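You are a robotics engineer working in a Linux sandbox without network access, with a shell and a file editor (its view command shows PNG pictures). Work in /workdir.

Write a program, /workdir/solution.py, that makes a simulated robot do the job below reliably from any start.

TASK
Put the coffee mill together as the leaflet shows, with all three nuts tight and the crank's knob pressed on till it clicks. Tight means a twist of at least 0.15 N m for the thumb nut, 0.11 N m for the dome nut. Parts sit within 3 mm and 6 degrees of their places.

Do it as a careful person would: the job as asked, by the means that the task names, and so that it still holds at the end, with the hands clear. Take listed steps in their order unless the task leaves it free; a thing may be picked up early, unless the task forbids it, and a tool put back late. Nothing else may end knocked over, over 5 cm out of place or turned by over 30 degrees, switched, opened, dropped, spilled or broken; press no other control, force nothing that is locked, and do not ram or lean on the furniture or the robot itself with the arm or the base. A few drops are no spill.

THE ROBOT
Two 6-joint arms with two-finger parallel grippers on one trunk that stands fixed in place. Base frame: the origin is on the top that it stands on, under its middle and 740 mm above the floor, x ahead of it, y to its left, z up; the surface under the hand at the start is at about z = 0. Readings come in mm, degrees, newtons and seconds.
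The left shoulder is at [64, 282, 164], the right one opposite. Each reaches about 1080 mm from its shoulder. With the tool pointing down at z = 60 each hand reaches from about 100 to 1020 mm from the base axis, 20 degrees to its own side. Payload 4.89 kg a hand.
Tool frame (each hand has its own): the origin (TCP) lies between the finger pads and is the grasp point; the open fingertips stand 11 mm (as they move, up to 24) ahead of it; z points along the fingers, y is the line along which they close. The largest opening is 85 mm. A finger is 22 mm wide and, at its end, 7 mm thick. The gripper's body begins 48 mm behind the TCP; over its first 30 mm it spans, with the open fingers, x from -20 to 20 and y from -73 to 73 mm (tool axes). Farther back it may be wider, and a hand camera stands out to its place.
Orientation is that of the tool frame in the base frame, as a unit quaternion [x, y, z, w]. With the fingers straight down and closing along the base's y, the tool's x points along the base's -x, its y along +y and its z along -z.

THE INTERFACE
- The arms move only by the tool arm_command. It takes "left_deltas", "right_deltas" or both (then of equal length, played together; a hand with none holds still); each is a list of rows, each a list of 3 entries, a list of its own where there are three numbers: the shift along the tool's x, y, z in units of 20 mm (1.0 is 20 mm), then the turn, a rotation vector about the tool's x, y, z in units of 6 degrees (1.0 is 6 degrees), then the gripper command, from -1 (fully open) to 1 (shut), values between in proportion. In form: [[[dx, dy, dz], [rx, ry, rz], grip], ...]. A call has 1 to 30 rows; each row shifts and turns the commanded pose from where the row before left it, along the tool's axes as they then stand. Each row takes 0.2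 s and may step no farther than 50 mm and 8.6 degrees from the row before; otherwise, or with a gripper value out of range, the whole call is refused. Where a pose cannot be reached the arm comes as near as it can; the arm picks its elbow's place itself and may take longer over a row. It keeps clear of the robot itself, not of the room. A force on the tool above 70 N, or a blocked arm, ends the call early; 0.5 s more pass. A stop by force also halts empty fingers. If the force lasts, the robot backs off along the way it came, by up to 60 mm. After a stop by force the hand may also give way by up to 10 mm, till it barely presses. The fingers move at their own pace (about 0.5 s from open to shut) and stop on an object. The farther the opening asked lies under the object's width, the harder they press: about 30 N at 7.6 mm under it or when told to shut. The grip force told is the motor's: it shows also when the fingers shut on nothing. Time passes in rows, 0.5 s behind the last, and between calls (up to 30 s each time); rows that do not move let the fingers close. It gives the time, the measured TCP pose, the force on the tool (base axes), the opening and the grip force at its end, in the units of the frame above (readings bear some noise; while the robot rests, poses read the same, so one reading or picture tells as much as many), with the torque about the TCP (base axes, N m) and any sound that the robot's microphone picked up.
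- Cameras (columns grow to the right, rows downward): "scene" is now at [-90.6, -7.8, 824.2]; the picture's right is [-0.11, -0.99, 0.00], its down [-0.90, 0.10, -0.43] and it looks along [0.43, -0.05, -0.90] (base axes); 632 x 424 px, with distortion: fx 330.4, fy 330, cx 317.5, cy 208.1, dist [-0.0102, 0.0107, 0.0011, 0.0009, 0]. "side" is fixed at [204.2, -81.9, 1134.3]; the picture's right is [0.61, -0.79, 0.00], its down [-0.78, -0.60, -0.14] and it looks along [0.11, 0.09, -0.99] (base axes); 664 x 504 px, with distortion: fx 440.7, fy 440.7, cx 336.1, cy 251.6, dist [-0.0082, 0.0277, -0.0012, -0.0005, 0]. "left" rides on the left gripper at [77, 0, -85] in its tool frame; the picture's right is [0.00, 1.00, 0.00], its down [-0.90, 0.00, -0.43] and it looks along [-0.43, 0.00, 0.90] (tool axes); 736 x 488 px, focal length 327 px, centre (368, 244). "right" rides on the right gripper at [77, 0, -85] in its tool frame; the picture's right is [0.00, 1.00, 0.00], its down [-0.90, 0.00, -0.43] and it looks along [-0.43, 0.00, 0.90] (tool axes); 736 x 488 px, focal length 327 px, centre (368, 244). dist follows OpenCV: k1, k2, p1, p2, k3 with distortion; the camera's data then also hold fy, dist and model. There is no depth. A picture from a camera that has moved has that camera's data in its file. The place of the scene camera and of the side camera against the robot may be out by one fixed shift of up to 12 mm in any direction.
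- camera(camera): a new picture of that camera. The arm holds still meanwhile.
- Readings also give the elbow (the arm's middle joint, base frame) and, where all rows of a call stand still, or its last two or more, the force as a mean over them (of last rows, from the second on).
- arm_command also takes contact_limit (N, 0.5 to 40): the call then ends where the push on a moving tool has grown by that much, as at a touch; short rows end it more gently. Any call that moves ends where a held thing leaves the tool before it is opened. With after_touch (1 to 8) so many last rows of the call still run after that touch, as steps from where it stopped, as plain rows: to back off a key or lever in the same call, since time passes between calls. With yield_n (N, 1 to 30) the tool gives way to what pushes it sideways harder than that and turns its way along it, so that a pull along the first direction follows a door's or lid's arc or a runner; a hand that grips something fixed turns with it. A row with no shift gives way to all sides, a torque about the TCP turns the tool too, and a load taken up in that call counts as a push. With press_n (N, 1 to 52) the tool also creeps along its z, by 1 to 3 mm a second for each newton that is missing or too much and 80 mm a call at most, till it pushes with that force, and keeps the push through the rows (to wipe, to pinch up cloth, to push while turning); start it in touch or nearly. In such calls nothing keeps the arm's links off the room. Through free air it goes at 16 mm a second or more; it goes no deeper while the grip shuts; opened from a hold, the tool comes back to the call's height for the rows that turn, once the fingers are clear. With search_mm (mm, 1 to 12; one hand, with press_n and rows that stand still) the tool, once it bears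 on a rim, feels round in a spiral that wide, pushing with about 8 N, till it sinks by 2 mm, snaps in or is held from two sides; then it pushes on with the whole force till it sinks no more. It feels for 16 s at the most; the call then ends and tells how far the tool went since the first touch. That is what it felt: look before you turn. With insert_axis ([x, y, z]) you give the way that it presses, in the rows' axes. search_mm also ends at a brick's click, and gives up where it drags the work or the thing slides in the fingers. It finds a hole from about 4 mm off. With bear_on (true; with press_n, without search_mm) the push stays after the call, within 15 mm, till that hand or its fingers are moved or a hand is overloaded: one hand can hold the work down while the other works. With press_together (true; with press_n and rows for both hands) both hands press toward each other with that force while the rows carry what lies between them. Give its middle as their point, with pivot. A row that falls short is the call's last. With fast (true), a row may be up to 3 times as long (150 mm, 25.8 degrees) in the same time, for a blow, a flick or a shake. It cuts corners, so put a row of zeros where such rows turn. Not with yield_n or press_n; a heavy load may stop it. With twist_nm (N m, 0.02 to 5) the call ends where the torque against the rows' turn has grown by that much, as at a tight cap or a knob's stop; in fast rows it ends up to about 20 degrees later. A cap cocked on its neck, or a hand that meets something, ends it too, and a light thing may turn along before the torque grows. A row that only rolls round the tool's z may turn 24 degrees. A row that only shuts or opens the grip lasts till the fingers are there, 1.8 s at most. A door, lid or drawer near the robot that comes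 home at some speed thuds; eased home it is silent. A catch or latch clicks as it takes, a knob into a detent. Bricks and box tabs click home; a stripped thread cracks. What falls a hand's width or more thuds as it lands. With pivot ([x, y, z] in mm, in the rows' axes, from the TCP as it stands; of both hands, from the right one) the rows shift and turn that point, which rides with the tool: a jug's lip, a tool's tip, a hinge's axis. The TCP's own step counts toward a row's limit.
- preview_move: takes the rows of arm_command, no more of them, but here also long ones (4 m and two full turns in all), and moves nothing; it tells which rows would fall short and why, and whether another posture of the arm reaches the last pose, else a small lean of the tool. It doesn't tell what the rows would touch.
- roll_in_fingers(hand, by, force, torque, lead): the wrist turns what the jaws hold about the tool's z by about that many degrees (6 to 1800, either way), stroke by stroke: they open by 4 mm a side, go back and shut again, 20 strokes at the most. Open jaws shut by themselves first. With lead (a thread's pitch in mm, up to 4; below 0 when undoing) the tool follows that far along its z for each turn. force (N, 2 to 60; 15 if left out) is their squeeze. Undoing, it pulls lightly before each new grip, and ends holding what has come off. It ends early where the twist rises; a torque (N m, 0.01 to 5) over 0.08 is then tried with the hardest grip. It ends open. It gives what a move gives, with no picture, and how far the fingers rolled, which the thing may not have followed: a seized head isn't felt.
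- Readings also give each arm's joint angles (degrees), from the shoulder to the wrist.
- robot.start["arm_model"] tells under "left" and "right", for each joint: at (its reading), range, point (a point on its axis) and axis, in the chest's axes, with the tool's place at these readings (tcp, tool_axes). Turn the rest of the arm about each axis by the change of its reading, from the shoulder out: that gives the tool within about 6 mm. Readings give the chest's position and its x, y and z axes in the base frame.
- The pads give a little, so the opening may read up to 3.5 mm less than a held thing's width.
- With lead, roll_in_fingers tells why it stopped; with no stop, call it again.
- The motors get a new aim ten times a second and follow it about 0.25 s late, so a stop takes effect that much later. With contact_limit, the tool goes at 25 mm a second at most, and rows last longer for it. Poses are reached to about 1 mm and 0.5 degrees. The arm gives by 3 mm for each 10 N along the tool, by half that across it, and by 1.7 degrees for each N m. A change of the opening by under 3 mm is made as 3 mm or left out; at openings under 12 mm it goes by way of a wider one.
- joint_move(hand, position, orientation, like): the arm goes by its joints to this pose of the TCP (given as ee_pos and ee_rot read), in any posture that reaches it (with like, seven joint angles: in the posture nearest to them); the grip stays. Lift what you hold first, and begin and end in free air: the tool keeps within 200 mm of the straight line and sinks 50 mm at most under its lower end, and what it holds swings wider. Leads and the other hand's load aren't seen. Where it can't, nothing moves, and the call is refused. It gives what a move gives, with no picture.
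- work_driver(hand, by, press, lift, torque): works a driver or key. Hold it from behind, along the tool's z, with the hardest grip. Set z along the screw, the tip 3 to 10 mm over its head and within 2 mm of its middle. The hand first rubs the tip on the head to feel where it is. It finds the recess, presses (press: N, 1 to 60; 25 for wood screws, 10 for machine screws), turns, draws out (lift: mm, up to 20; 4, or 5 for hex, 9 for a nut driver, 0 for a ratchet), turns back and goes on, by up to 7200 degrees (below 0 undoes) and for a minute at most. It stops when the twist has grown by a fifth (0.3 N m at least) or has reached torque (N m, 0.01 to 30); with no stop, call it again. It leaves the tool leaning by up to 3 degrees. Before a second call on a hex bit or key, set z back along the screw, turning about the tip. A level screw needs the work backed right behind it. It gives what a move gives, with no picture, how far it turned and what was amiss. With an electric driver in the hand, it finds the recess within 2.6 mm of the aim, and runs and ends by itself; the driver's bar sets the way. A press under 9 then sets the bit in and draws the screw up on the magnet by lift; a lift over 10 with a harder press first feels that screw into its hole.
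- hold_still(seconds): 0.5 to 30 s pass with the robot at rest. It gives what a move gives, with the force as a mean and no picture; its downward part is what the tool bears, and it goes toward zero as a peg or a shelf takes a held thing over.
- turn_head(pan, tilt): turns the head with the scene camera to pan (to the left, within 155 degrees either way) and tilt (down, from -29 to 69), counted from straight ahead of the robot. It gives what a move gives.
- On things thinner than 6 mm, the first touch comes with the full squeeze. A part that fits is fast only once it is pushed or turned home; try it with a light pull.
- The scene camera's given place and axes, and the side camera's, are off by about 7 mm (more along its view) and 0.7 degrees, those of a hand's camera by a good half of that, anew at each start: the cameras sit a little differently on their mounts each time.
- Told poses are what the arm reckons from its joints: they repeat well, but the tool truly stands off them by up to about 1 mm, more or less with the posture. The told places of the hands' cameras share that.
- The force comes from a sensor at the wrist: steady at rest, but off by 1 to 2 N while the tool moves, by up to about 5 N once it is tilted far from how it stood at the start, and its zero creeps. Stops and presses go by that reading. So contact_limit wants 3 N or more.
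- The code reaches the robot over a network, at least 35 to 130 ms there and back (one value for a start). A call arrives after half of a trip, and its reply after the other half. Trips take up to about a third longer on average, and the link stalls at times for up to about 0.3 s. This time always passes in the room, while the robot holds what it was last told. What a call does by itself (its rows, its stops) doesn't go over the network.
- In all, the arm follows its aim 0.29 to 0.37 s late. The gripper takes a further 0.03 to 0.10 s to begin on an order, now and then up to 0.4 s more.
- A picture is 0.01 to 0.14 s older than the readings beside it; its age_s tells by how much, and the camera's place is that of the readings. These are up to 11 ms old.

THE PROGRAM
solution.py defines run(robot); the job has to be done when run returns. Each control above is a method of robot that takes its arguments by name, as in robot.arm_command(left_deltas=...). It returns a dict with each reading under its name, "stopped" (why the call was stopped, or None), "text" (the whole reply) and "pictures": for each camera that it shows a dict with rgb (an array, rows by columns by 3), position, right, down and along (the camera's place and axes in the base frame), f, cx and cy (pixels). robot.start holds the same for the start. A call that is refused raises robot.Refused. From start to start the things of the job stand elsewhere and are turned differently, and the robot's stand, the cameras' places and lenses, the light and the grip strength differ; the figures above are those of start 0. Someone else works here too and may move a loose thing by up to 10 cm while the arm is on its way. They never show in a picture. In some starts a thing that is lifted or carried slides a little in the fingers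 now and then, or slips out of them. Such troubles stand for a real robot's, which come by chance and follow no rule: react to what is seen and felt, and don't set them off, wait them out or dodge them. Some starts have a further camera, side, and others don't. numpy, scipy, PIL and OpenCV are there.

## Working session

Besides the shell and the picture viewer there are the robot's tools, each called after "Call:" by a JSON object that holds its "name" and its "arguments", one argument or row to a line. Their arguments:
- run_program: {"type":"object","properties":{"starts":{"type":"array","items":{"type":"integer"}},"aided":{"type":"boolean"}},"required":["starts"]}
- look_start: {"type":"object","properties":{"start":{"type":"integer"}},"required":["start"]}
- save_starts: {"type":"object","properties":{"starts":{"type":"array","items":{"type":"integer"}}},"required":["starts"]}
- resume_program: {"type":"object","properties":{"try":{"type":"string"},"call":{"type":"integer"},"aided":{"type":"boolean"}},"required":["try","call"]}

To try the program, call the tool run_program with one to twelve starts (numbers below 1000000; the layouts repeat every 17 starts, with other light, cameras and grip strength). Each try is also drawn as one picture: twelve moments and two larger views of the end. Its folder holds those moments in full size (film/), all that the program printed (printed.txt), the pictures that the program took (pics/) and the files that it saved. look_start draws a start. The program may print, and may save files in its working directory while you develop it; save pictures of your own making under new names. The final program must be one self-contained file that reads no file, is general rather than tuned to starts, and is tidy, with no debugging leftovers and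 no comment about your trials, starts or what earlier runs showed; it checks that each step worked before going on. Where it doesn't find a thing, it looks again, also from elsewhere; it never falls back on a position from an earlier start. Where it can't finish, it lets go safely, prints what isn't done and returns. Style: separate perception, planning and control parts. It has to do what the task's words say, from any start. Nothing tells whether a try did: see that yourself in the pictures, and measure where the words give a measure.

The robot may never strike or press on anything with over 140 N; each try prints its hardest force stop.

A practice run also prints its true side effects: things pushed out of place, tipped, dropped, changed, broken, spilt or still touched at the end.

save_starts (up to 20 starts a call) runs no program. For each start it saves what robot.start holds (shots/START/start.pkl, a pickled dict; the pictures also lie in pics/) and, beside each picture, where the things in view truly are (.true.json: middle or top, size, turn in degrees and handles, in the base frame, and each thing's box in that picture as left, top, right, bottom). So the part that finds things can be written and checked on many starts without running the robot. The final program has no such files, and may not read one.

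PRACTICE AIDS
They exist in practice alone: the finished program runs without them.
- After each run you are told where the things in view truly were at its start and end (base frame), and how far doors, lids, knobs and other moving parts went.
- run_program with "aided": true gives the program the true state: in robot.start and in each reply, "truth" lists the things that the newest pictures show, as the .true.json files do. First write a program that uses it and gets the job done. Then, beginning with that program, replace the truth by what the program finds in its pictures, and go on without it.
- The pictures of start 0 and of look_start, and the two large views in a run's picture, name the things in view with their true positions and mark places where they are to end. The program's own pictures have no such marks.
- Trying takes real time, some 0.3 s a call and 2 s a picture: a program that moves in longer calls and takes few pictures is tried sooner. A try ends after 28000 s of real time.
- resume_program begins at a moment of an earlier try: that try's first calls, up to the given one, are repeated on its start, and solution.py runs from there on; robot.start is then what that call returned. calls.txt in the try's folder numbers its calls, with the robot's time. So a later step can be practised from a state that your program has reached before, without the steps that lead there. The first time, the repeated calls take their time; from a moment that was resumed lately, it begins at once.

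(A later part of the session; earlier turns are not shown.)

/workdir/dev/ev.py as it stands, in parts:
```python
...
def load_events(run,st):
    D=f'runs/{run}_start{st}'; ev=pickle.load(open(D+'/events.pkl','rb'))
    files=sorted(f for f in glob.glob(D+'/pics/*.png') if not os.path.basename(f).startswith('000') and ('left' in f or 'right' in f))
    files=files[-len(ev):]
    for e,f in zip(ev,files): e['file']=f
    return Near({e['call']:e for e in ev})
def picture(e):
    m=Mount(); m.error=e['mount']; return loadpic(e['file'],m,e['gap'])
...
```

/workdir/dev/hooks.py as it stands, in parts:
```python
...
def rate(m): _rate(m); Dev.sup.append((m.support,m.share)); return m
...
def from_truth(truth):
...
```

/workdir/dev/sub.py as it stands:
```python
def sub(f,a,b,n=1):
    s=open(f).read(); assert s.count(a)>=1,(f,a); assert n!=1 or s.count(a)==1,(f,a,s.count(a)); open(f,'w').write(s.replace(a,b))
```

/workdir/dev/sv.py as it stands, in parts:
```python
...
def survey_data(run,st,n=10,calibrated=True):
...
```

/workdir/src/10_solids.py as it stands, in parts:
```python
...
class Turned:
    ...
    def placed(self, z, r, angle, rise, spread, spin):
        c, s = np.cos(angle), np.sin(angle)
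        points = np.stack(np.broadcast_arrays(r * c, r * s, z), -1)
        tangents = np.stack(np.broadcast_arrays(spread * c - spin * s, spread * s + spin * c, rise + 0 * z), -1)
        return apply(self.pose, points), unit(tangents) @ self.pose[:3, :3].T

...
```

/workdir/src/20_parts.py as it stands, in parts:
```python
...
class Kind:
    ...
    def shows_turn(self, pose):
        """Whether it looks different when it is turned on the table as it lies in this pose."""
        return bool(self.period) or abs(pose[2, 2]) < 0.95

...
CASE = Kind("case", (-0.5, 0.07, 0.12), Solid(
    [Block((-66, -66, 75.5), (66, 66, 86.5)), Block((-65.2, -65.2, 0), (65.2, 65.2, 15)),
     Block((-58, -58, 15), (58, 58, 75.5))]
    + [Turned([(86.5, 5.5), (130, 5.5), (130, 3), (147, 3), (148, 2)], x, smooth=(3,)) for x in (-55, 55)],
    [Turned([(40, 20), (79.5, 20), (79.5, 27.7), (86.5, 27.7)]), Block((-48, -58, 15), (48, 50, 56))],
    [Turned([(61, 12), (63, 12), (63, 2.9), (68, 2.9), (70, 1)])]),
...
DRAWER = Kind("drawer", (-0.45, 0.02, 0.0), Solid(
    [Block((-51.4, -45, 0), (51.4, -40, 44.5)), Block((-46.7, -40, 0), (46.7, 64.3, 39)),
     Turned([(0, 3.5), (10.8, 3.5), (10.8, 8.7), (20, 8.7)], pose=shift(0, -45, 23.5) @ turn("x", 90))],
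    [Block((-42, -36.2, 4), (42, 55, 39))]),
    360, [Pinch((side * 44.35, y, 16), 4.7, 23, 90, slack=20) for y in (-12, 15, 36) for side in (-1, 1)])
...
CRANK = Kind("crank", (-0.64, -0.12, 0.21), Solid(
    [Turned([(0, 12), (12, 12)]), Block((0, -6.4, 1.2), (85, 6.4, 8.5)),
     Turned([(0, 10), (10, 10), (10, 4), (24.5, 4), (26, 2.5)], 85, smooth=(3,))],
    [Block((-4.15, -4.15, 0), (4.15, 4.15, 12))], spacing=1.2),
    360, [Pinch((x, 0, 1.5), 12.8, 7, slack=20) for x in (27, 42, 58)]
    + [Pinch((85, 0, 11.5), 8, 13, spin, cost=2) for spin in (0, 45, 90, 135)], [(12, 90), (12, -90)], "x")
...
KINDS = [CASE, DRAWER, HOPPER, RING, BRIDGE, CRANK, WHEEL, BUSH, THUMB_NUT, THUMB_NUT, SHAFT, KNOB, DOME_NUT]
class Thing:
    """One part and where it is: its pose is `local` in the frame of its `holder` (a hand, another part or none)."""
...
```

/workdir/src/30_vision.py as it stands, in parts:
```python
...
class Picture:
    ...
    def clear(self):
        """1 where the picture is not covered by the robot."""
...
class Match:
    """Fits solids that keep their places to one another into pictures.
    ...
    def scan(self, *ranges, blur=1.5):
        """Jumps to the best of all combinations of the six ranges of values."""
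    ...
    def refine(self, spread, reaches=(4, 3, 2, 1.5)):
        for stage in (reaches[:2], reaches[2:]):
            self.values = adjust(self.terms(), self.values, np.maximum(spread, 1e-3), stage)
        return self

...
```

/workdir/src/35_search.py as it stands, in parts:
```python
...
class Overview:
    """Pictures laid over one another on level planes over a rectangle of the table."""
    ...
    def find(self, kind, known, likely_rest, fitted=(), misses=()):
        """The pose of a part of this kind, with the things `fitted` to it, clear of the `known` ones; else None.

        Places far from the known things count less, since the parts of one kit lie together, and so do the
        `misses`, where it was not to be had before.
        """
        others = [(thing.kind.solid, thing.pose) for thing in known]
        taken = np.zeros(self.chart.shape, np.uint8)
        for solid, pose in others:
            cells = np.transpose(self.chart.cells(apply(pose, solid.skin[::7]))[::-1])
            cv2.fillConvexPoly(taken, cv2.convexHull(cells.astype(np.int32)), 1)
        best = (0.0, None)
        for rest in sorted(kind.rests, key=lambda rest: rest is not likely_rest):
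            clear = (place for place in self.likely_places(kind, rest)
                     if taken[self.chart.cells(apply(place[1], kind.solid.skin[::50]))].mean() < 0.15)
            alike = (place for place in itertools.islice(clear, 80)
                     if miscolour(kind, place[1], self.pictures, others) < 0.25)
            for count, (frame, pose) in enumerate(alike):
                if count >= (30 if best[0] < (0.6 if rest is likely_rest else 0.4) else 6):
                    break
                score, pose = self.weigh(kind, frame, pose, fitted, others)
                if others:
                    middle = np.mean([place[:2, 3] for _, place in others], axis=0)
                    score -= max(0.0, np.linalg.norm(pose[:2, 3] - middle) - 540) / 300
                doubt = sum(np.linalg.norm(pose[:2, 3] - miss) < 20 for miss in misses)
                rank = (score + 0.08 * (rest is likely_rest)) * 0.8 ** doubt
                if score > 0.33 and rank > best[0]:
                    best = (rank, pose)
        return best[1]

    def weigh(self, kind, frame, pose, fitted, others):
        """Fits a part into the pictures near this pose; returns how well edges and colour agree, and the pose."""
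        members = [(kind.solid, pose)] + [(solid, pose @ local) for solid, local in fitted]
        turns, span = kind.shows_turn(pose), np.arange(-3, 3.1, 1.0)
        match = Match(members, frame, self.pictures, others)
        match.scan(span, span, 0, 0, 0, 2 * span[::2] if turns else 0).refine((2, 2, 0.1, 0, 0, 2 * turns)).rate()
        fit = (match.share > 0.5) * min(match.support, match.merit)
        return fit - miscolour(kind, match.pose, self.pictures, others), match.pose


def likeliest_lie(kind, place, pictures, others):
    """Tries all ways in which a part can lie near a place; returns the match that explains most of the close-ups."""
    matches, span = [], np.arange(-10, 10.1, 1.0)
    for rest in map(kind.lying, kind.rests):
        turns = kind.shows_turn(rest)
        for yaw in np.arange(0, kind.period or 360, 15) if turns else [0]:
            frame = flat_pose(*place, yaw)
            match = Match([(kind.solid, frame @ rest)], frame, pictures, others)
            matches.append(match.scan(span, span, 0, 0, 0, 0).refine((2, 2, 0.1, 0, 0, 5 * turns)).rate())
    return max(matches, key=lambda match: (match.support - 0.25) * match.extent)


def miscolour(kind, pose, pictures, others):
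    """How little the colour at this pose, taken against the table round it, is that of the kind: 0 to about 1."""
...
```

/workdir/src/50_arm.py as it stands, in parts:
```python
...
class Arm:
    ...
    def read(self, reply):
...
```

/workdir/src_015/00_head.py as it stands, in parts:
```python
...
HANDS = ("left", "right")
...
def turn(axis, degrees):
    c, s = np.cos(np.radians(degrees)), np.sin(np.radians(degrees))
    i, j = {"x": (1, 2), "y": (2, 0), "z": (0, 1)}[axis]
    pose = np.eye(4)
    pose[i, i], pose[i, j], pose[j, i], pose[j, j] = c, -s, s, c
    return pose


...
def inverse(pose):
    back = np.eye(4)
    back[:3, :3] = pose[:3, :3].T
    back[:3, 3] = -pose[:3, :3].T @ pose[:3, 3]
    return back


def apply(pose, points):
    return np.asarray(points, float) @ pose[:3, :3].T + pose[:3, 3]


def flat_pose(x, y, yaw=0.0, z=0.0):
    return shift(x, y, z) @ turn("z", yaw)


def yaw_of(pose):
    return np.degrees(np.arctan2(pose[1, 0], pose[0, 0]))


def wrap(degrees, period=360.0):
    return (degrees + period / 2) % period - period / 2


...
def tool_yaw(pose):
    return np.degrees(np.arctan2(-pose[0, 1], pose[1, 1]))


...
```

View /workdir/v/e.png

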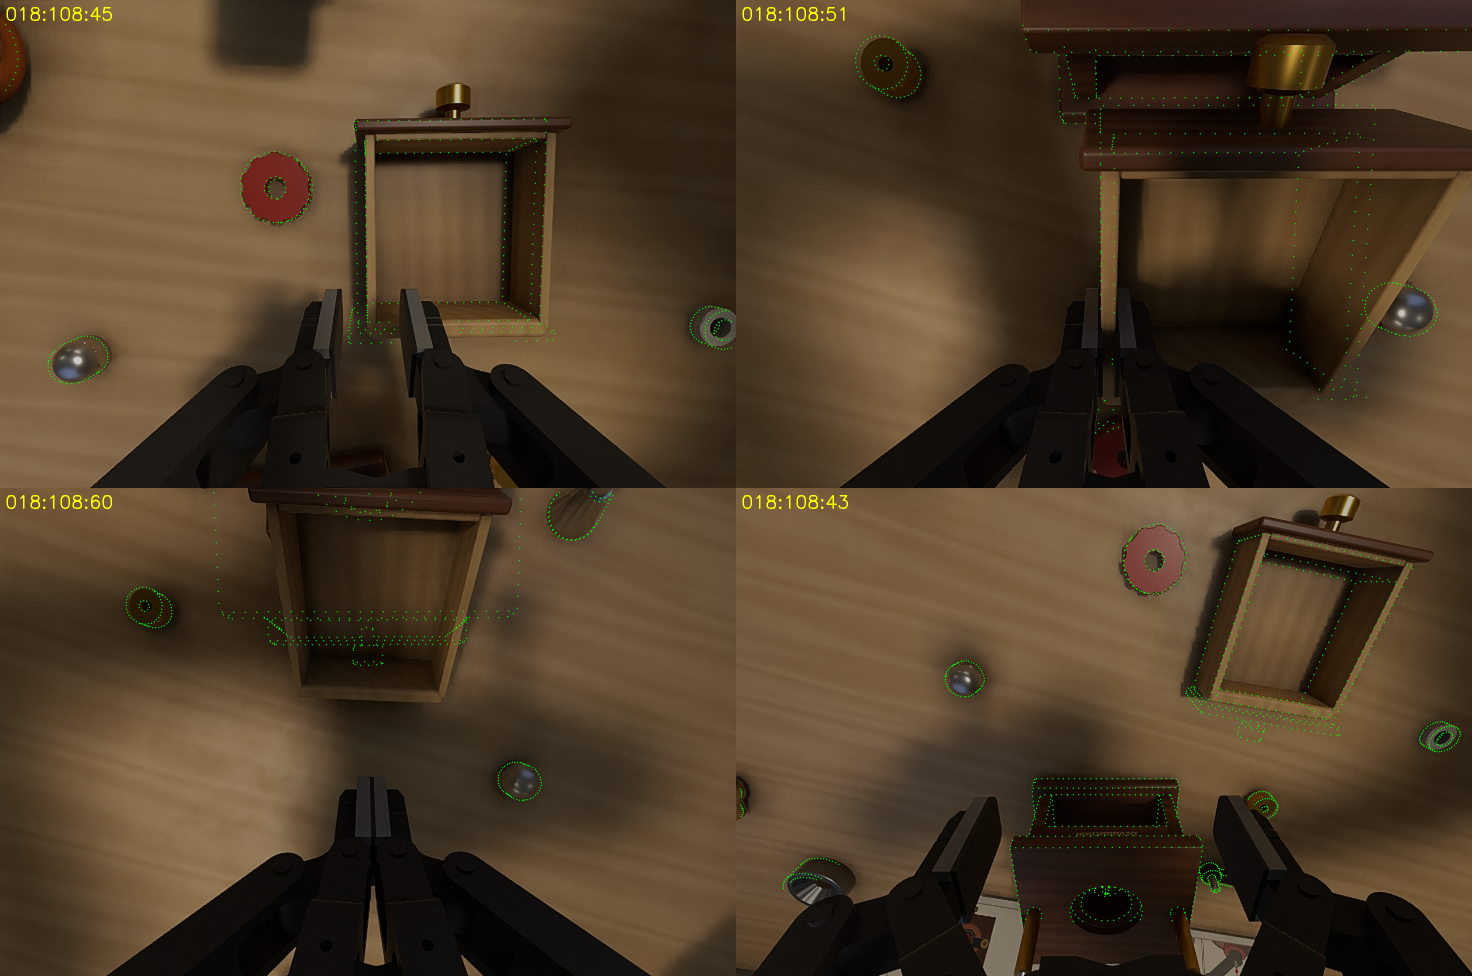

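```bash
cd /workdir && cat dev/hooks.py dev/exp7.py dev/ev.py dev/sub.py dev/lg.sh dev/detect.py /tmp/t.py dev/allfake.sh; cat build.sh
```

```text
# ---------------------------------------------------------------- DEV ONLY
import pickle, time, base64, re, traceback
NAMES={'coffee mill case':CASE,'grounds drawer':DRAWER,'burr shaft':SHAFT,'ring burr':RING,'copper hopper':HOPPER,'mill bridge':BRIDGE,'nylon bush':BUSH,'setting wheel':WHEEL,'mill crank':CRANK,'thumb nut':THUMB_NUT,'dome nut':DOME_NUT,'crank knob':KNOB}
class Dev:
    calls=0; sup=[]; pics=0; events=[]; shop=None; t=0.0; lines=[]; last=None; truth=None; cpu=time.process_time()
def log(*a):
    s=' '.join(str(x) for x in a); open('log.txt','a').write(f'[{Dev.calls} {Dev.t:.0f}s] {s}\n')
def fmt(v,n=1): return '('+' '.join(f'{x:.{n}f}' for x in np.ravel(v))+')'
class Spy:
    def __init__(s,robot,start=None): s._r=robot; s.start=start or robot.start; s.Refused=robot.Refused
    def __getattr__(s,k):
        f=getattr(s._r,k)
        def call(**kw):
            r=f(**kw); Dev.calls+=1; Dev.t=r.get('time_s',Dev.t)
            if 'truth' in r and k=='camera': Dev.truth=r['truth']
            if k=='camera': log('camera',kw['camera']); return r
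            if k=='preview_move': log('preview',r['text'][:150]); return r
            h=kw.get('hand') or ('left' if 'left_deltas' in kw else 'right'); o={a:(fmt(b,2) if isinstance(b,list) else b) for a,b in kw.items() if 'deltas' not in a and a!='hand'}
            extra=[l for l in r['text'].split('\n') if l.strip() and not re.match(r'(time_s|left_|right_|chest|head pan|(left|right) joints allow|.*joints allow a turn)',l)]
            log(k[:4],h[0],len(kw.get(h+'_deltas',[])),o or '','pos',fmt(r[h+'_ee_pos']),'F',fmt(r[h+'_contact_force']),'M',fmt(r[h+'_moment'],2),'gap',r[h+'_finger_gap'],'|',' / '.join(extra)[:420])
            return r
        return call
def state(shop):
    hold=lambda t:None if t.holder is None else t.holder.hand if isinstance(t.holder,Arm) else t.holder.kind.name
    return [(t.kind.name,hold(t),t.local.copy()) for t in shop.things]
def restore_things(shop,st):
    K={k.name:k for k in KINDS}; shop.things=[Thing(K[n],l.copy()) for n,h,l in st]
    for t,(n,h,l) in zip(shop.things,st): t.holder=None if h is None else shop.one(K[h]) if h in K else shop.arms[HANDS.index(h)]
def checkpoint(shop,tag):
    d=dict(call=Dev.calls,things=state(shop),arms=[(a.aim,a.opening,a.mount.error,a.parking) for a in shop.arms],model={k:shop.robot.start[k] for k in('arm_model','chest position')},depth=shop.depth,fixed=cv2.imencode('.png',shop.fixed.astype(np.uint16))[1],extra={k:v for k,v in vars(shop).items() if isinstance(v,(int,float,bool,str,np.ndarray)) and k not in('fixed',)})
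    pickle.dump(d,open(f'ck_{tag}.pkl','wb')); log('CHECKPOINT',tag)
def resume(cls,robot,blob):
    d=pickle.loads(base64.b64decode(blob)); shop=cls(Spy(robot,{**robot.start,**d['model']})); restore_things(shop,d['things']); Dev.calls=d['call']
    for a,(aim,o,m,pk) in zip(shop.arms,d['arms']): a.aim,a.opening,a.mount.error,a.parking=aim,o,m,pk
    vars(shop).update(d['extra']); shop.fixed=cv2.imdecode(d['fixed'],-1).astype(np.float32); Dev.shop=shop; return shop
_look=Arm.look
def look(arm):
    flush(); p=_look(arm); Dev.last=(p,Dev.calls)
    Dev.events.append(dict(call=Dev.calls,hand=arm.hand,gap=p.gap,mount=arm.mount.error.copy(),before=state(Dev.shop),tools=[a.pose for a in Dev.shop.arms],middle=getattr(arm.grasp,'middle',None),truth=Dev.truth)); return p
Arm.look=look
def flush():
    if Dev.last is not None:
        Dev.events[-1].update(after=state(Dev.shop),mount=Dev.last[0].mount.error.copy()); Dev.last=None; pickle.dump(Dev.events,open('events.pkl','wb'))
_play=Arm.play
def play(arm,poses,**o): flush(); return _play(arm,poses,**o)
Arm.play=play
def _wrap_measure(name):
    f=getattr(Workshop,name)
    def g(shop,first,*a,**k):
        t=first if isinstance(first,Thing) else shop.load(first); before=t.local.copy(); Dev.sup=[]; r=f(shop,first,*a,**k)
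        d=untwist(t.local@inverse(before)); d[:3]=t.local[:3,3]-before[:3,3]
        log('   ',name,t.kind.name,r,'change',fmt(d,2),'at',fmt(t.pose[:3,3]),'sup',*[f'{a:.2f}/{b:.2f}' for a,b in Dev.sup]); return r
    setattr(Workshop,name,g)
_rate=Match.rate
def rate(m): _rate(m); Dev.sup.append((m.support,m.share)); return m
Match.rate=rate
for _n in ('spot','gauge_gripped','gauge_carried'): _wrap_measure(_n)
def from_truth(truth):
    things=[]
    for t in truth:
        k=NAMES.get(t['name'])
        if k is None: continue
        x,y,_=t['centre']; P=flat_pose(x,y,t['yaw'])
        if k is CRANK: P=P@shift(-41.5)
        if k is KNOB: P=P@turn('z',180)
        if t['tilt']>45: P=P@shift(-k.solid.middle[2])@k.rests[1]
        things.append(Thing(k,P))
    return things
def _wrap_plan():
    f=Workshop.take
    def g(s,thing,p,**o):
        log('TAKE',thing.kind.name,f'{p.arm.hand} cost {p.cost:.1f} lean {p.grasp.lean} touch {p.grasp.touch:.1f} yaw {tool_yaw(p.source@p.grasp.tool):.0f}>{tool_yaw(p.goal@p.grasp.tool):.0f} from {fmt(p.source[:3,3],0)} to {fmt(p.goal[:3,3],0)} cpu {time.process_time()-Dev.cpu:.0f}'); return f(s,thing,p,**o)
    Workshop.take=g
    h=Assembly.standoff
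    def k(s,a,*p): r=h(s,a,*p); log('    STANDOFF',s.load(a).kind.name,round(r,1)); return r
    Assembly.standoff=k
_wrap_plan()
_sq=square_angle
def square_angle(*a):
    r=_sq(*a); log('    SQUARE',r); return r
_lv=Assembly.leave
def _leave(s,arm,t,*a):
    try: return _lv(s,arm,t,*a)
    finally: log('    LEAVE',t.kind.name,'sup',*[f'{a:.2f}/{b:.2f}' for a,b in Dev.sup[-3:]],)
Assembly.leave=_leave
_Assembly=Assembly
class Assembly(_Assembly):
    ONLY=None
    def __init__(s,robot): super().__init__(robot if isinstance(robot,Spy) else Spy(robot)); Dev.shop=s
    def steps(s):
        def wrapped(name,f):
            def g():
                try: f()
                except StepFailed as e: log('TROUBLE',e); raise
                except Exception: log(traceback.format_exc()); raise
                flush(); checkpoint(s,name.split()[-1 if 'nut' not in name else 2]+('2' if 'check' in name or 'turn' in name else ''))
            return name,g
        return [wrapped(*p) for p in (s.ONLY(s) if s.ONLY else super().steps())]
    def recover(s):
        log('RECOVER')
        try: super().recover()
        except StepFailed as e: log('TROUBLE in recovery',e); raise
        except Exception: log(traceback.format_exc()); raise
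    def let_go(s): super().let_go(); flush(); print('t',Dev.t,'calls',Dev.calls,'cpu',round(time.process_time()-Dev.cpu))
_find=Overview.find; _weigh=Overview.weigh
def find(o,kind,*a):
    Dev.w=[]; r=_find(o,kind,*a)
    mine=[w for w,p in Dev.w if p is r]; rest=[w for w,p in Dev.w if r is None or np.linalg.norm(apply(p,kind.solid.middle)-apply(r,kind.solid.middle))>25]
    log('    FIND',kind.name,None if r is None else fmt(r[:3,3],0)+f' yaw {tool_yaw(r):.0f} up {r[2,2]:.1f}',fmt(mine,2),'next %.2f'%max(rest+[0]),len(Dev.w)); return r
def weigh(o,*a): r=_weigh(o,*a); Dev.w.append(r); return r
Overview.find=find; Overview.weigh=weigh
_lc=lintel_contrast
def lintel_contrast(p,pose): r=_lc(p,pose); log('    LINTEL yaw %.0f'%yaw_of(pose),'%.3f'%r); return r
# ev.py run start call[:kinds] ... -> v/e.png ; overlays of the program's belief after each look
exec(open('dev/common.py').read())
K={k.name:k for k in KINDS}
class Near(dict):
    def __missing__(s,k): return s[min(s,key=lambda c:abs(c-k))]
def load_events(run,st):
    D=f'runs/{run}_start{st}'; ev=pickle.load(open(D+'/events.pkl','rb'))
    files=sorted(f for f in glob.glob(D+'/pics/*.png') if not os.path.basename(f).startswith('000') and ('left' in f or 'right' in f))
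    files=files[-len(ev):]
    for e,f in zip(ev,files): e['file']=f
    return Near({e['call']:e for e in ev})
def picture(e):
    m=Mount(); m.error=e['mount']; return loadpic(e['file'],m,e['gap'])
def placed(e,which='after'):
    st=e[which]; p=picture(e); tools=dict(zip(HANDS,e['tools'])); tools[e['hand']]=p.tool
    cs=[(h,l) for n,h,l in st if n=='case']; case=None if not cs else cs[0][1] if cs[0][0] is None else tools[cs[0][0]]@cs[0][1]
    tools['case']=case; tools.update({'crank':case@l for n,h,l in st if n=='crank' and h=='case'})
    return [(K[n],l if h is None else tools[h]@l,h) for n,h,l in st]
def draw(p,items,scale=2,crop=None,color=(0,255,0),every=2):
    im=cv2.resize(p.rgb,None,fx=scale,fy=scale,interpolation=cv2.INTER_CUBIC)[...,::-1].copy()
    for k,(S,P) in enumerate(items):
        s=Sighting(p,S,P,items[:k]+items[k+1:])
        if len(s.points):
            for u in ((p.pixels(apply(P,s.points))+0.5)*scale-0.5)[::every]: cv2.circle(im,(int(round(u[0])),int(round(u[1]))),1,color,-1)
    if crop: x,y,w,h=[int(c*scale) for c in crop]; im=im[y:y+h,x:x+w]
    return im
if __name__=='__main__':
    ims=[]; crop=eval(os.environ.get('CROP','None')); W,H=(736,488) if crop is None else (int(crop[2]*600/crop[3]),600) if len(sys.argv)<5 else (int(crop[2]*450/crop[3]),450)
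    for a in sys.argv[1:]:
        run,st,c=a.split(':')[:3]; e=load_events(run,st)[int(c)]; p=picture(e)
        im=draw(p,[] if a.endswith(':n') else [(k.solid,P) for k,P,h in placed(e,'before' if a.endswith(':b') else 'after')],3 if crop else 2,crop)
        cv2.putText(im,a,(10,40),0,1.2,(0,255,255),2); ims.append(im)
    sheet(ims,min(len(ims),int(os.environ.get('COLS',2))),W,H,'v/e.png')
def sub(f,a,b,n=1):
    s=open(f).read(); assert s.count(a)>=1,(f,a); assert n!=1 or s.count(a)==1,(f,a,s.count(a)); open(f,'w').write(s.replace(a,b))
#!/bin/bash
# lg.sh run start from to : compact log
grep -vE "camera|Traceback|File |\^\^|~~|^    [a-z]" runs/$1_start$2/log.txt | awk -v a=$3 -v b=$4 '{n=substr($1,2)+0; if(n>=a&&n<=b) print}' | sed -e "s/ M ([^)]*)//; s/ True//; s/-0.00/0/g; s/0.00/0/g; s/.contact_limit./cl/; s/stopped in row/ROW/; s/(right hand)//; s/(left hand)//; s/the force on the tool changed by as much.*/touch/; s/arm_ //; s/ | *$//" | cut -c1-${5:-190}
# initial detection on the survey pictures of earlier runs, against the truth
import sys; ARGS=sys.argv[1:]
exec(open('dev/sv.py').read())
W=[]; _w=Overview.weigh
def weigh(o,*a): r=_w(o,*a); W.append(r); return r
Overview.weigh=weigh
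for a in ARGS:
    run,st=a.split(':'); P,_,T=survey_data(run,int(st),12); t0=time.time(); O=Overview(P,(0,-600),(640,600)); things=[]; out=[]
    for kind in KINDS:
        W.clear(); r=O.find(kind,things,kind.usual_rest)
        if r is None: out.append(f'{kind.name}:NONE'); continue
        things.append(Thing(kind,r)); mid=apply(r,kind.solid.middle); mine=[w for w,p in W if p is r][0]
        TT=[t for t in T if NAMES.get(t['name']) is kind]; err=min([np.linalg.norm(mid[:2]-t['centre'][:2]) for t in TT] or [-1])
        nxt=max([w for w,p in W if all(np.linalg.norm(apply(p,kind.solid.middle)[:2]-t['centre'][:2])>25 for t in TT)]+[0]) if TT else 0
        tilt=np.degrees(np.arccos(np.clip(r[2,2],-1,1))); tt=min(TT,key=lambda t:np.linalg.norm(mid[:2]-t['centre'][:2]))['tilt'] if TT else tilt
        out.append(f'{kind.name[:4]} {mine:.2f}/{nxt:.2f}'.replace('0.','.')+(f' ERR{err:.0f}' if err>4 else '')+(f' TILT{tilt:.0f}v{tt}' if abs(tilt-tt)>10 else ''))
    print(a,'%.0fs'%(time.time()-t0),*out,flush=True)
exec(open('dev/sv.py').read())
_w=Overview.weigh
def weigh(o,kind,frame,pose,*a):
    r=_w(o,kind,frame,pose,*a); print('   from',pose[:2,3].round(),round(yaw_of(pose)),'->',r[1][:2,3].round(),round(yaw_of(r[1])),'%.2f'%r[0]); return r
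Overview.weigh=weigh
for run,st in (('018',108),('018',107),('018',119)):
    P,_,T=survey_data(run,st,12); O=Overview(P,(0,-600),(640,600)); print([(t['centre'],t['yaw']) for t in T if 'drawer' in t['name']])
    c=O.find(CASE,[],CASE.usual_rest); print('--'); O.find(DRAWER,[Thing(CASE,c)],DRAWER.usual_rest)
    if st==108:
        for f,p in itertools.islice(O.likely_places(DRAWER,np.eye(4)),14): print('cand',p[:2,3].round(),round(yaw_of(p)),'%.2f'%miscolour(DRAWER,p,P,[(CASE.solid,c)]))
#!/bin/bash
cd /workdir; export OMP_NUM_THREADS=1
K=2 timeout 570 python3 dev/fake.py 9 10 11 12 13 14 15 16 > /tmp/o2.txt 2>&1 &
timeout 570 python3 dev/fake.py 0 1 2 3 4 5 6 7 8 > /tmp/o1.txt 2>&1; wait; cat /tmp/o1.txt /tmp/o2.txt | sed 's/The coffee mill is put together./ok/' | tr '\n' ' ' | sed -E 's/   cpu [0-9]+ /&\n/g; s/(t [0-9]+)\.[0-9]+/\1/g'
#!/bin/bash
# usage: build.sh [dev files...]
cd /workdir; cat src/[0-9]*.py "$@" > solution.py; python3 -c "import ast;ast.parse(open('solution.py').read())" && wc -l solution.py
```

```bash
cd /workdir && cat dev/fake.py dev/sv.py; sed -n 1,90p runs/018_start107/log.txt | cut -c1-200 | tail -50
```

```text
# kinematic stand-in for the robot: checks planning and control flow offline
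import pickle,sys,time,os
exec(compile(open('/workdir/solution.py').read(),'solution.py','exec'))
import glob,json
def truth_of(st):
    T={}
    for f in glob.glob(f'/workdir/shots/{st%17}/pics/*.true.json'):
        for t in json.load(open(f))['things']: T[(t['name'],tuple(t['centre']))]=t
    T=list(T.values())
    if st==10: T.append(dict(name='setting wheel',centre=[270,-330,4],yaw=0,tilt=0))
    if st==7: [t for t in T if t['name']=='burr shaft'][0]['yaw']=2
    if st==15: T.append(dict(name='crank knob',centre=[250,-400,15],yaw=10,tilt=80))
    return T
class Fake:
    Refused=RuntimeError
    def __init__(s,st):
        s.start=pickle.load(open(f'/workdir/shots/{st}/start.pkl','rb')); s.start['truth']=truth_of(st); s.t=0; s.width={}; s.spins=0; s.snap=False; s.gap={h:85.2 for h in HANDS}; s.pose={}; s.kin={h:Kinematics(s.start,h) for h in HANDS}
        for h in HANDS: s.pose[h]=shift(*s.start[h+'_ee_pos']); s.pose[h][:3,:3]=Rotation.from_quat(s.start[h+'_ee_rot']).as_matrix()
    def reply(s,stopped=None):
        r=dict(time_s=s.t,stopped=stopped,text='heard: snap' if s.snap else '')
        for h in HANDS:
            q=s.kin[h].solve(s.pose[h]); assert q is not None,('no ik',h,s.pose[h])
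            r.update({h+'_ee_pos':s.pose[h][:3,3],h+'_ee_rot':Rotation.from_matrix(s.pose[h][:3,:3]).as_quat(),h+'_contact_force':[0,0,-3*s.t],h+'_moment':[0,0,0],h+'_finger_gap':s.gap[h],h+'_joint angles':np.insert(q,2,0)})
        return r
    def arm_command(s,**kw):
        for h in HANDS:
            rows=kw.get(h+'_deltas',[]); assert len(rows)<=30
            for d,r,g in rows:
                assert np.linalg.norm(d)*20<=50 and np.linalg.norm(r)*6<=(24 if abs(r[0])+abs(r[1])+np.linalg.norm(d)<1e-6 else 8.6) and -1<=g<=1,(d,r,g)
                s.pose[h]=s.pose[h]@twist(np.r_[np.array(d)*20,np.array(r)*6]); s.t+=0.2/(1+('left_deltas' in kw and 'right_deltas' in kw)); s.gap[h]=(1-g)*42.5
                assert s.kin[h].solve(s.pose[h]) is not None,('no ik on way',h,s.pose[h])
                if g==1 and s.width.get(h): s.gap[h]=s.width[h]
                if g<1 and (1-g)*42.5>s.width.get(h,0)+15: s.width[h]=0
        s.snap=kw.get('press_n',0)>20; s.t+=0.75; s.spins+='twist_nm' in kw; return s.reply('twist' if 'twist_nm' in kw and s.spins%6==0 else None)
    def hold_still(s,**kw): return s.reply()
    def roll_in_fingers(s,hand,**kw): s.t+=30; s.gap[hand]+=8; return {**s.reply(),'text':'torque asked'}
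    def camera(s,camera):
        C=s.pose[camera]@Gripper.CAMERA; s.t+=0.65
        return dict(pictures={camera:dict(rgb=np.zeros((488,736,3),np.uint8),f=327.2,cx=368,cy=244,position=C[:3,3],right=C[:3,0],down=C[:3,1],along=C[:3,2])})
def fixed_from_truth(truth,things):
    mask=np.zeros(Room.CHART.shape,np.uint8); x,y=np.moveaxis(Room.CHART.places,-1,0)
    for t in truth:
        if t['name'] in NAMES or t['size'][0]>600 or t['size'][1]>600: continue
        P=flat_pose(*t['centre'][:2],t['yaw']); q=apply(inverse(P),np.dstack([Room.CHART.places,np.zeros(Room.CHART.shape)]))
        mask|=(abs(q[...,0])<t['size'][0]/2)&(abs(q[...,1])<t['size'][1]/2)
    mask|=(abs(y)>540)&(x>290)
    return 1.0-mask,np.ones(mask.shape)
def fake_run(st):
    global bare_share,lintel_contrast
    r=Fake(st); Dev.calls=0; Dev.events=[]; open('log.txt','a').write(f'=========== {st}\n'); true=from_truth(r.start['truth']); rng=np.random.default_rng(st)
    def grip(s,arm,thing,grasp,*a): r.next=grasp.width; return _grip(s,arm,thing,grasp,*a)
    def jaws(a,o):
        if o==0: r.width[a.hand]=r.next
        return _jaws(a,o)
    Arm.jaws=jaws
    def find(o,kind,known,rest,fitted=()):
        if len(Dev.shop.things)==13: return next(t.pose for t in Dev.shop.things if t.kind is kind and t not in known)
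        return [t.pose for t in true if t.kind is kind][sum(t.kind is kind for t in known)]
    def spot(s,t,p,within=0): return not(within==12 and rng.random()<float(os.environ.get('LOST',0)))
    def bare_share(p,things,chart):
        share,views=fixed_from_truth(r.start['truth'],things)
        for t in true[:]:
            if not any(k.kind is t.kind for k in things): share[chart.cells(apply(t.pose,t.kind.solid.skin))]=0
        return share,views
    lintel_contrast=lambda p,pose:log('   SIDE',round(yaw_of(pose))) or 0.3*(abs(wrap(yaw_of(pose)-yaw_of(Dev.shop.one(CASE).pose)))<90)
    Overview.find=find; Workshop.spot=spot; Workshop.grip=grip; t0=time.time(); print(st,end=' '); run(r); print('   cpu',round(time.time()-t0))
_grip=Workshop.grip; _jaws=Arm.jaws; FAKE=True
Workshop.gauge_carried=lambda s,*a,**k:None; Workshop.gauge_gripped=lambda s,*a,**k:None
def _rate(m): m.support=m.share=0.7; return m
Match.scan=lambda m,*a,**k:m; Match.refine=lambda m,*a,**k:m; Match.rate=_rate
square_angle=lambda pose,*a:float(int(pose[0,3]*77)%90-45)
_st=Assembly.standoff; Assembly.standoff=lambda s,*a:_st(s,*a)+6
calibrate_on_fingers=lambda p:None; calibrate_on_solid=lambda p,s,pose,o:pose
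checkpoint=lambda *a:None
likeliest_lie=lambda kind,place,*a:type("M",(),dict(support=0))
_feel=Arm.feel
Arm.feel=lambda a,*p,**k:_feel(a,*p,**k) and not(a.opening==0 and a.gap==0 and k.get('force')==4.0)
if __name__=='__main__':
    D='/tmp/fk'+os.environ.get('K',''); os.makedirs(D,exist_ok=True); os.chdir(D); open('log.txt','w')
    for st in (map(int,sys.argv[1:]) if sys.argv[1:] else range(17)): fake_run(st)
# survey data of a run: pictures with limbs, truth poses
__name__='m'
exec(open('dev/ev.py').read())
exec(open('dev/hooks.py').read().split('class Dev')[0]); _h=open('dev/hooks.py').read(); exec(_h[_h.index('def from_truth'):_h.index('def _wrap_plan')])
MAST=np.array([[0,0,0,0,0,20,48],[-45,0,80,45,0,80,36],[-5,0,108,-100,0,825,30.]])
def survey_data(run,st,n=10,calibrated=True):
    E=list(load_events(run,st).values()); start=pickle.load(open(f'shots/{st%17}/start.pkl','rb'))
    kin={h:Kinematics(start,h) for h in HANDS}; mounts={h:Mount() for h in HANDS}; P=[]
    for e in E[:n+6]:
        p=loadpic(e['file'],mounts[e['hand']],e['gap']); tools=dict(zip(HANDS,e['tools'])); tools[e['hand']]=p.tool; p.hand=e['hand']
        caps=[MAST]
        for h in HANDS:
            q=kin[h].solve(tools[h]); caps.append(kin[h].links(q)[:6 if h==e['hand'] else None])
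        p.limbs=Limbs(np.vstack(caps)); P.append(p)
    for h in HANDS:
        if calibrated: mounts[h].error=[e['mount'] for e in E[:n+6] if e['hand']==h][-1]
        else: calibrate_on_fingers([p for p in P[:n] if p.hand==h])
    T={}
    for e in E[:n+6]:
        for t in e['truth'] or []:
            key=[k for k in T if k[0]==t['name'] and (t['name']!='thumb nut' and t['name'] in NAMES or np.linalg.norm(np.subtract(k[1],t['centre']))<20)]
            T[key[0] if key else (t['name'],tuple(t['centre']))]=t
    return P[:n],P[n:],list(T.values())
[39 103s] arm_ l 15  pos (345.4 -8.0 209.7) F (-0.1 0.1 0.2) M (-0.01 -0.02 0.01) gap 85.1 | 
[40 103s] camera left
[40 103s]     spot case True change (0.23 0.02 -0.59 0.00 -0.00 -0.17) at (345.6 -8.0 -2.2) sup 0.76/1.00
[40 103s]     FIND drawer (81 187 -1) yaw 47 up 1.0 (0.66) next 0.11 6
[40 103s]     FIND hopper (386 -179 -0) yaw -0 up 1.0 (0.90) next 0.26 15
[40 103s]     FIND ring burr (233 -343 0) yaw 0 up 1.0 (0.83) next 0.40 18
[40 103s]     FIND bridge (496 263 -0) yaw 63 up 1.0 (0.76) next 0.25 6
[40 103s]     FIND crank (310 193 -0) yaw 74 up 1.0 (0.65) next 0.13 18
[40 103s]     FIND setting wheel None () next 0.00 0
[40 103s]     FIND bush (374 123 -0) yaw 0 up 1.0 (0.87) next 0.39 18
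[40 103s]     FIND thumb nut (471 49 -0) yaw 0 up 1.0 (0.74) next 0.68 6
[40 103s]     FIND thumb nut (223 9 -0) yaw 0 up 1.0 (0.68) next 0.12 4
[40 103s]     FIND burr shaft (398 -382 -0) yaw 0 up 1.0 (0.64) next 0.50 12
[40 103s]     FIND knob (468 -302 11) yaw -63 up 0.2 (0.48) next 0.20 42
[40 103s]     FIND dome nut (224 -161 -0) yaw 0 up 1.0 (0.80) next 0.43 30
[41 137s] arm_ l 15  pos (420.7 319.7 379.6) F (-0.2 -1.3 -0.1) M (0.20 -0.03 0.00) gap 85.1 | 
[42 140s] arm_ r 12  pos (300.2 -440.3 230.2) F (0.6 0.9 -0.7) M (-0.08 0.15 0.11) gap 85.1 | 
[43 140s] camera right
[44 143s] arm_ r 10  pos (470.2 -439.6 230.2) F (-0.3 0.3 -0.8) M (-0.06 0.01 0.06) gap 85.1 | 
[45 143s] camera right
[46 148s] arm_ r 16  pos (160.1 -220.8 230.0) F (0.5 0.0 -0.2) M (0.00 0.09 0.03) gap 85.1 | 
[47 148s] camera right
[48 155s] arm_ r 30  pos (319.4 -219.9 297.1) F (0.1 -1.5 1.2) M (0.14 0.08 0.07) gap 85.1 | 
[49 157s] arm_ r 4  pos (319.8 -219.8 230.1) F (0.2 -1.4 1.2) M (0.14 0.10 0.07) gap 85.1 | 
[50 157s] camera right
[51 163s] arm_ r 24  pos (469.4 -219.6 230.6) F (0.9 1.1 0.0) M (-0.12 0.19 0.12) gap 85.1 | 
[52 163s] camera right
[53 168s] arm_ r 18  pos (159.5 -0.3 230.4) F (0.6 1.0 -0.7) M (-0.08 0.19 0.10) gap 85.1 | 
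[54 168s] camera right
[55 171s] arm_ r 10  pos (319.0 -0.2 230.4) F (0.2 1.1 -1.0) M (-0.12 0.16 0.08) gap 85.1 | 
[56 171s] camera right
[57 174s] arm_ r 10  pos (469.3 0.1 230.9) F (0.5 0.7 -0.7) M (-0.05 0.16 0.07) gap 85.1 | 
[58 174s] camera right
[59 179s] arm_ r 16  pos (158.8 219.1 320.3) F (1.3 0.7 -0.5) M (-0.04 0.25 0.08) gap 85.1 | 
[60 179s] camera right
[61 182s] arm_ r 10  pos (319.2 219.4 230.9) F (0.7 0.2 -0.5) M (-0.01 0.17 0.06) gap 85.1 | 
[62 182s] camera right
[63 187s] arm_ r 20  pos (419.7 -319.8 380.6) F (-0.1 -0.2 0.2) M (0.02 0.00 0.00) gap 85.1 | 
[64 191s] arm_ l 12  pos (470.4 219.4 320.0) F (-0.3 -0.5 0.4) M (0.02 -0.05 0.01) gap 85.1 | 
[65 191s] camera left
[66 195s] arm_ l 13  pos (301.1 440.4 319.2) F (-0.3 -1.3 0.3) M (0.13 -0.07 -0.04) gap 85.1 | 
[67 195s] camera left
[68 198s] arm_ l 11  pos (470.7 439.7 229.3) F (-0.8 -1.2 0.5) M (0.10 -0.12 -0.03) gap 85.1 | 
[69 198s] camera left
[69 198s]     FIND setting wheel (197 -76 -0) yaw 0 up 1.0 (0.74) next 0.00 1
[69 198s] CHECKPOINT parts
[70 209s] arm_ l 16  pos (420.6 459.5 379.0) F (-0.6 -0.2 -0.8) M (0.04 -0.09 0.01) gap 85.1 | 
[71 215s] arm_ r 26  pos (470.1 -88.5 164.1) F (-0.1 -0.6 -0.1) M (0.10 -0.02 0.01) gap 85.1 | 
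[72 215s] camera right
[72 215s]     spot case True change (-0.87 1.67 -0.42 -0.00 0.00 -0.08) at (344.8 -6.6 -1.7) sup 0.70/0.82
```

```bash
cd /workdir && cat > /tmp/ed.py <<'EOF'
exec(open('dev/sub.py').read())
f='src/35_search.py'
sub(f,'''                score, pose = self.weigh(kind, frame, pose, fitted, others)
''','''                score, pose = self.weigh(kind, frame, pose, fitted, others)
                if score > 0.2 and kind.period == 360 and not fitted:
                    turned = end_for_end(kind, pose, self.pictures, others)
                    score, pose = max((score, pose), self.weigh(kind, turned.frame, turned.pose, (), others),
                                      key=lambda option: option[0])
''')
sub(f,'''        turns, span = kind.shows_turn(pose), np.arange(-3, 3.1, 1.0)
        match = Match(members, frame, self.pictures, others)
        match.scan(span, span, 0, 0, 0, 2 * span[::2] if turns else 0).refine((2, 2, 0.1, 0, 0, 2 * turns)).rate()
''','''        turns, reach = kind.shows_turn(pose), max(3, kind.solid.radius // 8)
        span = np.arange(-reach, reach + 0.1, 1.0)
        match = Match(members, frame, self.pictures, others).scan(span, span, 0, 0, 0, (-6, -2, 2, 6) if turns else 0)
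        match.refine((2, 2, 0.1, 0, 0, 2 * turns)).rate()
''')
sub(f,'''def likeliest_lie(''','''def end_for_end(kind, pose, pictures, others):
    """The best match for a part that lies about here, but the other way round."""
    frame, span = flat_pose(*apply(pose, kind.solid.middle)[:2], tool_yaw(pose)), np.arange(-24, 24.1, 1.2)
    match = Match([(kind.solid, frame @ turn("z", 180) @ inverse(frame) @ pose)], frame, pictures, others)
    return match.scan(span, span, 0, 0, 0, 0).refine((2, 2, 0.1, 0, 0, 2)).rate()


def likeliest_lie(''')
EOF
python3 /tmp/ed.py && ./build.sh dev/hooks.py dev/exp7.py && cat dev/common.py && cat > /tmp/t.py <<'EOF'
import sys; ARGS=sys.argv[1:]
exec(open('dev/sv.py').read())
_w=Overview.weigh
def weigh(o,kind,frame,pose,*a):
    r=_w(o,kind,frame,pose,*a); W.append(r); return r
Overview.weigh=weigh
for a in ARGS:
    run,st=a.split(':'); W=[]
    P,_,T=survey_data(run,int(st),12); O=Overview(P,(0,-600),(640,600)); TT=from_truth(T); th=[]; out=[]
    for k in (CASE,DRAWER,CRANK):
        W.clear(); t0=time.time(); r=O.find(k,th,k.usual_rest); th.append(Thing(k,r)); t=[t for t in TT if t.kind is k][0]
        same=max([w for w,p in W if abs(wrap(yaw_of(p)-yaw_of(t.pose)))<20]+[0]); flip=max([w for w,p in W if abs(wrap(yaw_of(p)-yaw_of(t.pose)))>160]+[0])
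        out.append(f'{k.name} d{np.linalg.norm((r-t.pose)[:2,3]):.1f} y{wrap(yaw_of(r)-yaw_of(t.pose)):.0f} {same:.2f}/{flip:.2f} {time.time()-t0:.0f}s')
    print(a,*out,sep=' | ',flush=True)
EOF
export OMP_NUM_THREADS=1; (python3 /tmp/t.py 018:108 018:107 018:119 018:105 017:104 017:115 > /tmp/o1.txt 2>&1 & python3 /tmp/t.py 018:109 018:110 018:111 018:112 017:106 017:116 > /tmp/o2.txt 2>&1; wait); cat /tmp/o1.txt /tmp/o2.txt
```

```text
2464 solution.py
import sys,pickle,json,glob,time,os
exec(open('dev/meas.py').read())
for f in sorted(glob.glob('src/[1-4]*.py')):
    if '10_' not in f: exec(compile(open(f).read(),f,'exec'))
from PIL import Image
def loadpic(png,mount,gap=85.2):
    d=json.load(open(png[:-4]+'.json')); d['rgb']=np.array(Image.open(png).convert('RGB')); return Picture(d,mount,gap)
def truth(st):
    T={}
    for f in glob.glob(f'shots/{st%17}/pics/*.true.json'):
        for t in json.load(open(f))['things']: T[(t['name'],tuple(t['centre']))]=t
    return list(T.values())
018:108 | case d1.3 y180 0.65/0.66 25s | drawer d0.2 y0 0.72/0.58 14s | crank d0.5 y0 0.65/0.50 8s
018:107 | case d1.1 y180 0.73/0.73 21s | drawer d0.4 y0 0.66/0.45 10s | crank d0.7 y0 0.65/0.53 11s
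018:119 | case d1.0 y-180 0.61/0.61 22s | drawer d1.4 y-0 0.68/0.49 13s | crank d1.6 y0 0.53/0.43 9s
018:105 | case d0.3 y0 0.69/0.68 21s | drawer d1.3 y1 0.71/0.54 14s | crank d0.6 y0 0.62/0.51 10s
017:104 | case d0.8 y0 0.74/0.71 22s | drawer d1.4 y0 0.74/0.54 14s | crank d0.3 y-0 0.71/0.53 9s
017:115 | case d0.4 y180 0.74/0.75 24s | drawer d1.0 y-0 0.69/0.54 14s | crank d0.5 y-1 0.63/0.45 9s
018:109 | case d1.5 y-0 0.72/0.72 26s | drawer d2.4 y-0 0.69/0.49 13s | crank d1.7 y0 0.63/0.53 10s
018:110 | case d1.2 y0 0.74/0.73 21s | drawer d1.4 y0 0.68/0.49 13s | crank d1.2 y0 0.63/0.49 9s
018:111 | case d1.1 y-0 0.73/0.73 22s | drawer d2.1 y1 0.67/0.56 13s | crank d0.9 y0 0.67/0.52 10s
018:112 | case d1.5 y0 0.72/0.71 23s | drawer d1.3 y0 0.69/0.52 13s | crank d0.7 y0 0.62/0.48 10s
017:106 | case d0.8 y-179 0.62/0.64 23s | drawer d1.4 y0 0.62/0.47 14s | crank d0.9 y-1 0.60/0.53 11s
017:116 | case d0.8 y-0 0.72/0.71 24s | drawer d0.9 y0 0.72/0.51 13s | crank d1.4 y-0 0.70/0.54 9s
```

```bash
cd /workdir && cat > /tmp/t2.py <<'EOF'
import sys; ARGS=sys.argv[1:]
exec(open('dev/sv.py').read())
for D in sorted(glob.glob('runs/01[5-8]_start*')):
    run,st=D[5:8],int(D.split('start')[1])
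    try: E=list(load_events(run,st).values())
    except Exception as x: continue
    out=[]
    for e,n in zip(E,E[1:]):
        if 'after' not in e: continue
        for i,(name,h,l) in enumerate(e['after']):
            if name in('drawer','crank') and h is None and len(n['before'])>i and n['before'][i][1] in HANDS:
                p=picture(e); it=placed(e); others=[(k.solid,P) for j,(k,P,hh) in enumerate(it) if j!=i]; k,P,_=it[i]
                a=Match([(k.solid,P)],P,[p],others).rate(); b=end_for_end(k,P,[p],others)
                out.append(f'{name[:2]}@{e["call"]} {a.support:.2f}/{b.support:.2f} m{a.merit:.2f}/{b.merit:.2f}')
    print(run,st,*out,sep=' | ',flush=True)
EOF
python3 /tmp/t2.py
```

```text
015 | 29 | dr@92 0.86/0.57 m0.85/0.55 | dr@135 0.87/0.59 m0.86/0.57 | cr@289 0.82/0.51 m0.76/0.38
015 | 30 | dr@69 0.76/0.48 m0.76/0.47 | cr@225 0.83/0.48 m0.79/0.42 | cr@235 0.83/0.53 m0.84/0.48
015 | 31
015 | 38 | dr@58 0.86/0.58 m0.86/0.57 | cr@243 0.78/0.57 m0.72/0.49 | cr@274 0.83/0.52 m0.77/0.41
016 | 100 | cr@266 0.82/0.56 m0.75/0.38 | dr@297 0.66/0.66 m0.67/0.66
016 | 101 | cr@358 0.82/0.49 m0.78/0.39 | dr@498 0.89/0.57 m0.88/0.58
016 | 102 | cr@340 0.82/0.51 m0.80/0.47 | dr@433 0.71/0.59 m0.70/0.62
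016 | 103 | cr@329 0.71/0.41 m0.68/0.36 | dr@359 0.75/0.61 m0.75/0.61
017 | 104 | dr@58 0.85/0.61 m0.85/0.61 | cr@242 0.75/0.50 m0.70/0.40
017 | 106 | dr@86 0.85/0.58 m0.84/0.57 | cr@266 0.77/0.51 m0.71/0.44 | cr@294 0.86/0.58 m0.84/0.52
017 | 115 | dr@59 0.79/0.51 m0.79/0.50 | cr@218 0.84/0.47 m0.81/0.42 | cr@228 0.83/0.47 m0.83/0.40
017 | 116 | dr@82 0.88/0.61 m0.87/0.59 | cr@261 0.83/0.51 m0.78/0.43
018 | 105 | dr@49 0.75/0.52 m0.75/0.50 | cr@218 0.81/0.60 m0.76/0.48 | cr@227 0.86/0.50 m0.84/0.45
018 | 107 | dr@101 0.88/0.58 m0.87/0.57 | cr@271 0.79/0.52 m0.73/0.45
018 | 108 | dr@45 0.64/0.87 m0.64/0.87
018 | 109 | dr@89 0.83/0.46 m0.82/0.51 | dr@100 0.92/0.62 m0.92/0.61 | cr@290 0.81/0.56 m0.77/0.44 | cr@300 0.83/0.47 m0.79/0.37
018 | 110 | dr@71 0.88/0.58 m0.88/0.57 | cr@234 0.80/0.39 m0.77/0.25 | cr@244 0.81/0.51 m0.75/0.39
018 | 111 | dr@59 0.83/0.55 m0.83/0.53 | cr@251 0.75/0.56 m0.73/0.47 | cr@261 0.79/0.51 m0.74/0.45
018 | 112 | dr@58 0.83/0.57 m0.83/0.57 | cr@319 0.76/0.61 m0.66/0.43 | cr@328 0.72/0.51 m0.67/0.47
018 | 119 | dr@58 0.77/0.65 m0.77/0.67 | dr@68 0.82/0.59 m0.83/0.58 | cr@263 0.69/0.47 m0.63/0.40 | cr@273 0.68/0.47 m0.58/0.38
```

```bash
cd /workdir && cat > /tmp/t3.py <<'EOF'
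import sys; ARGS=sys.argv[1:]
exec(open('dev/sv.py').read())
rows={}
for D in sorted(glob.glob('runs/01[6-8]_start*')):
    run,st=D[5:8],int(D.split('start')[1])
    try: P,_,T=survey_data(run,st,12)
    except Exception as x: print(D,x); continue
    TT=from_truth(T)
    for t in TT:
        others=[(o.kind.solid,o.pose) for o in TT if o.kind in KINDS[:KINDS.index(t.kind)]]
        rows.setdefault(t.kind.name,[]).append((st,miscolour(t.kind,t.pose,P,others)))
for k,v in rows.items(): print(k,' '.join(f'{s}:{m:.2f}' for s,m in v if m>0.04),'n',len(v))
EOF
python3 /tmp/t3.py
```

```text
case  n 16
drawer  n 16
burr shaft  n 16
ring burr  n 16
hopper 105:0.06 110:0.11 n 16
bridge  n 16
bush  n 16
setting wheel 100:0.07 107:0.33 112:0.08 n 16
crank 112:0.05 n 16
thumb nut 101:0.07 106:0.05 108:0.09 109:0.05 n 32
dome nut  n 16
knob  n 16
```

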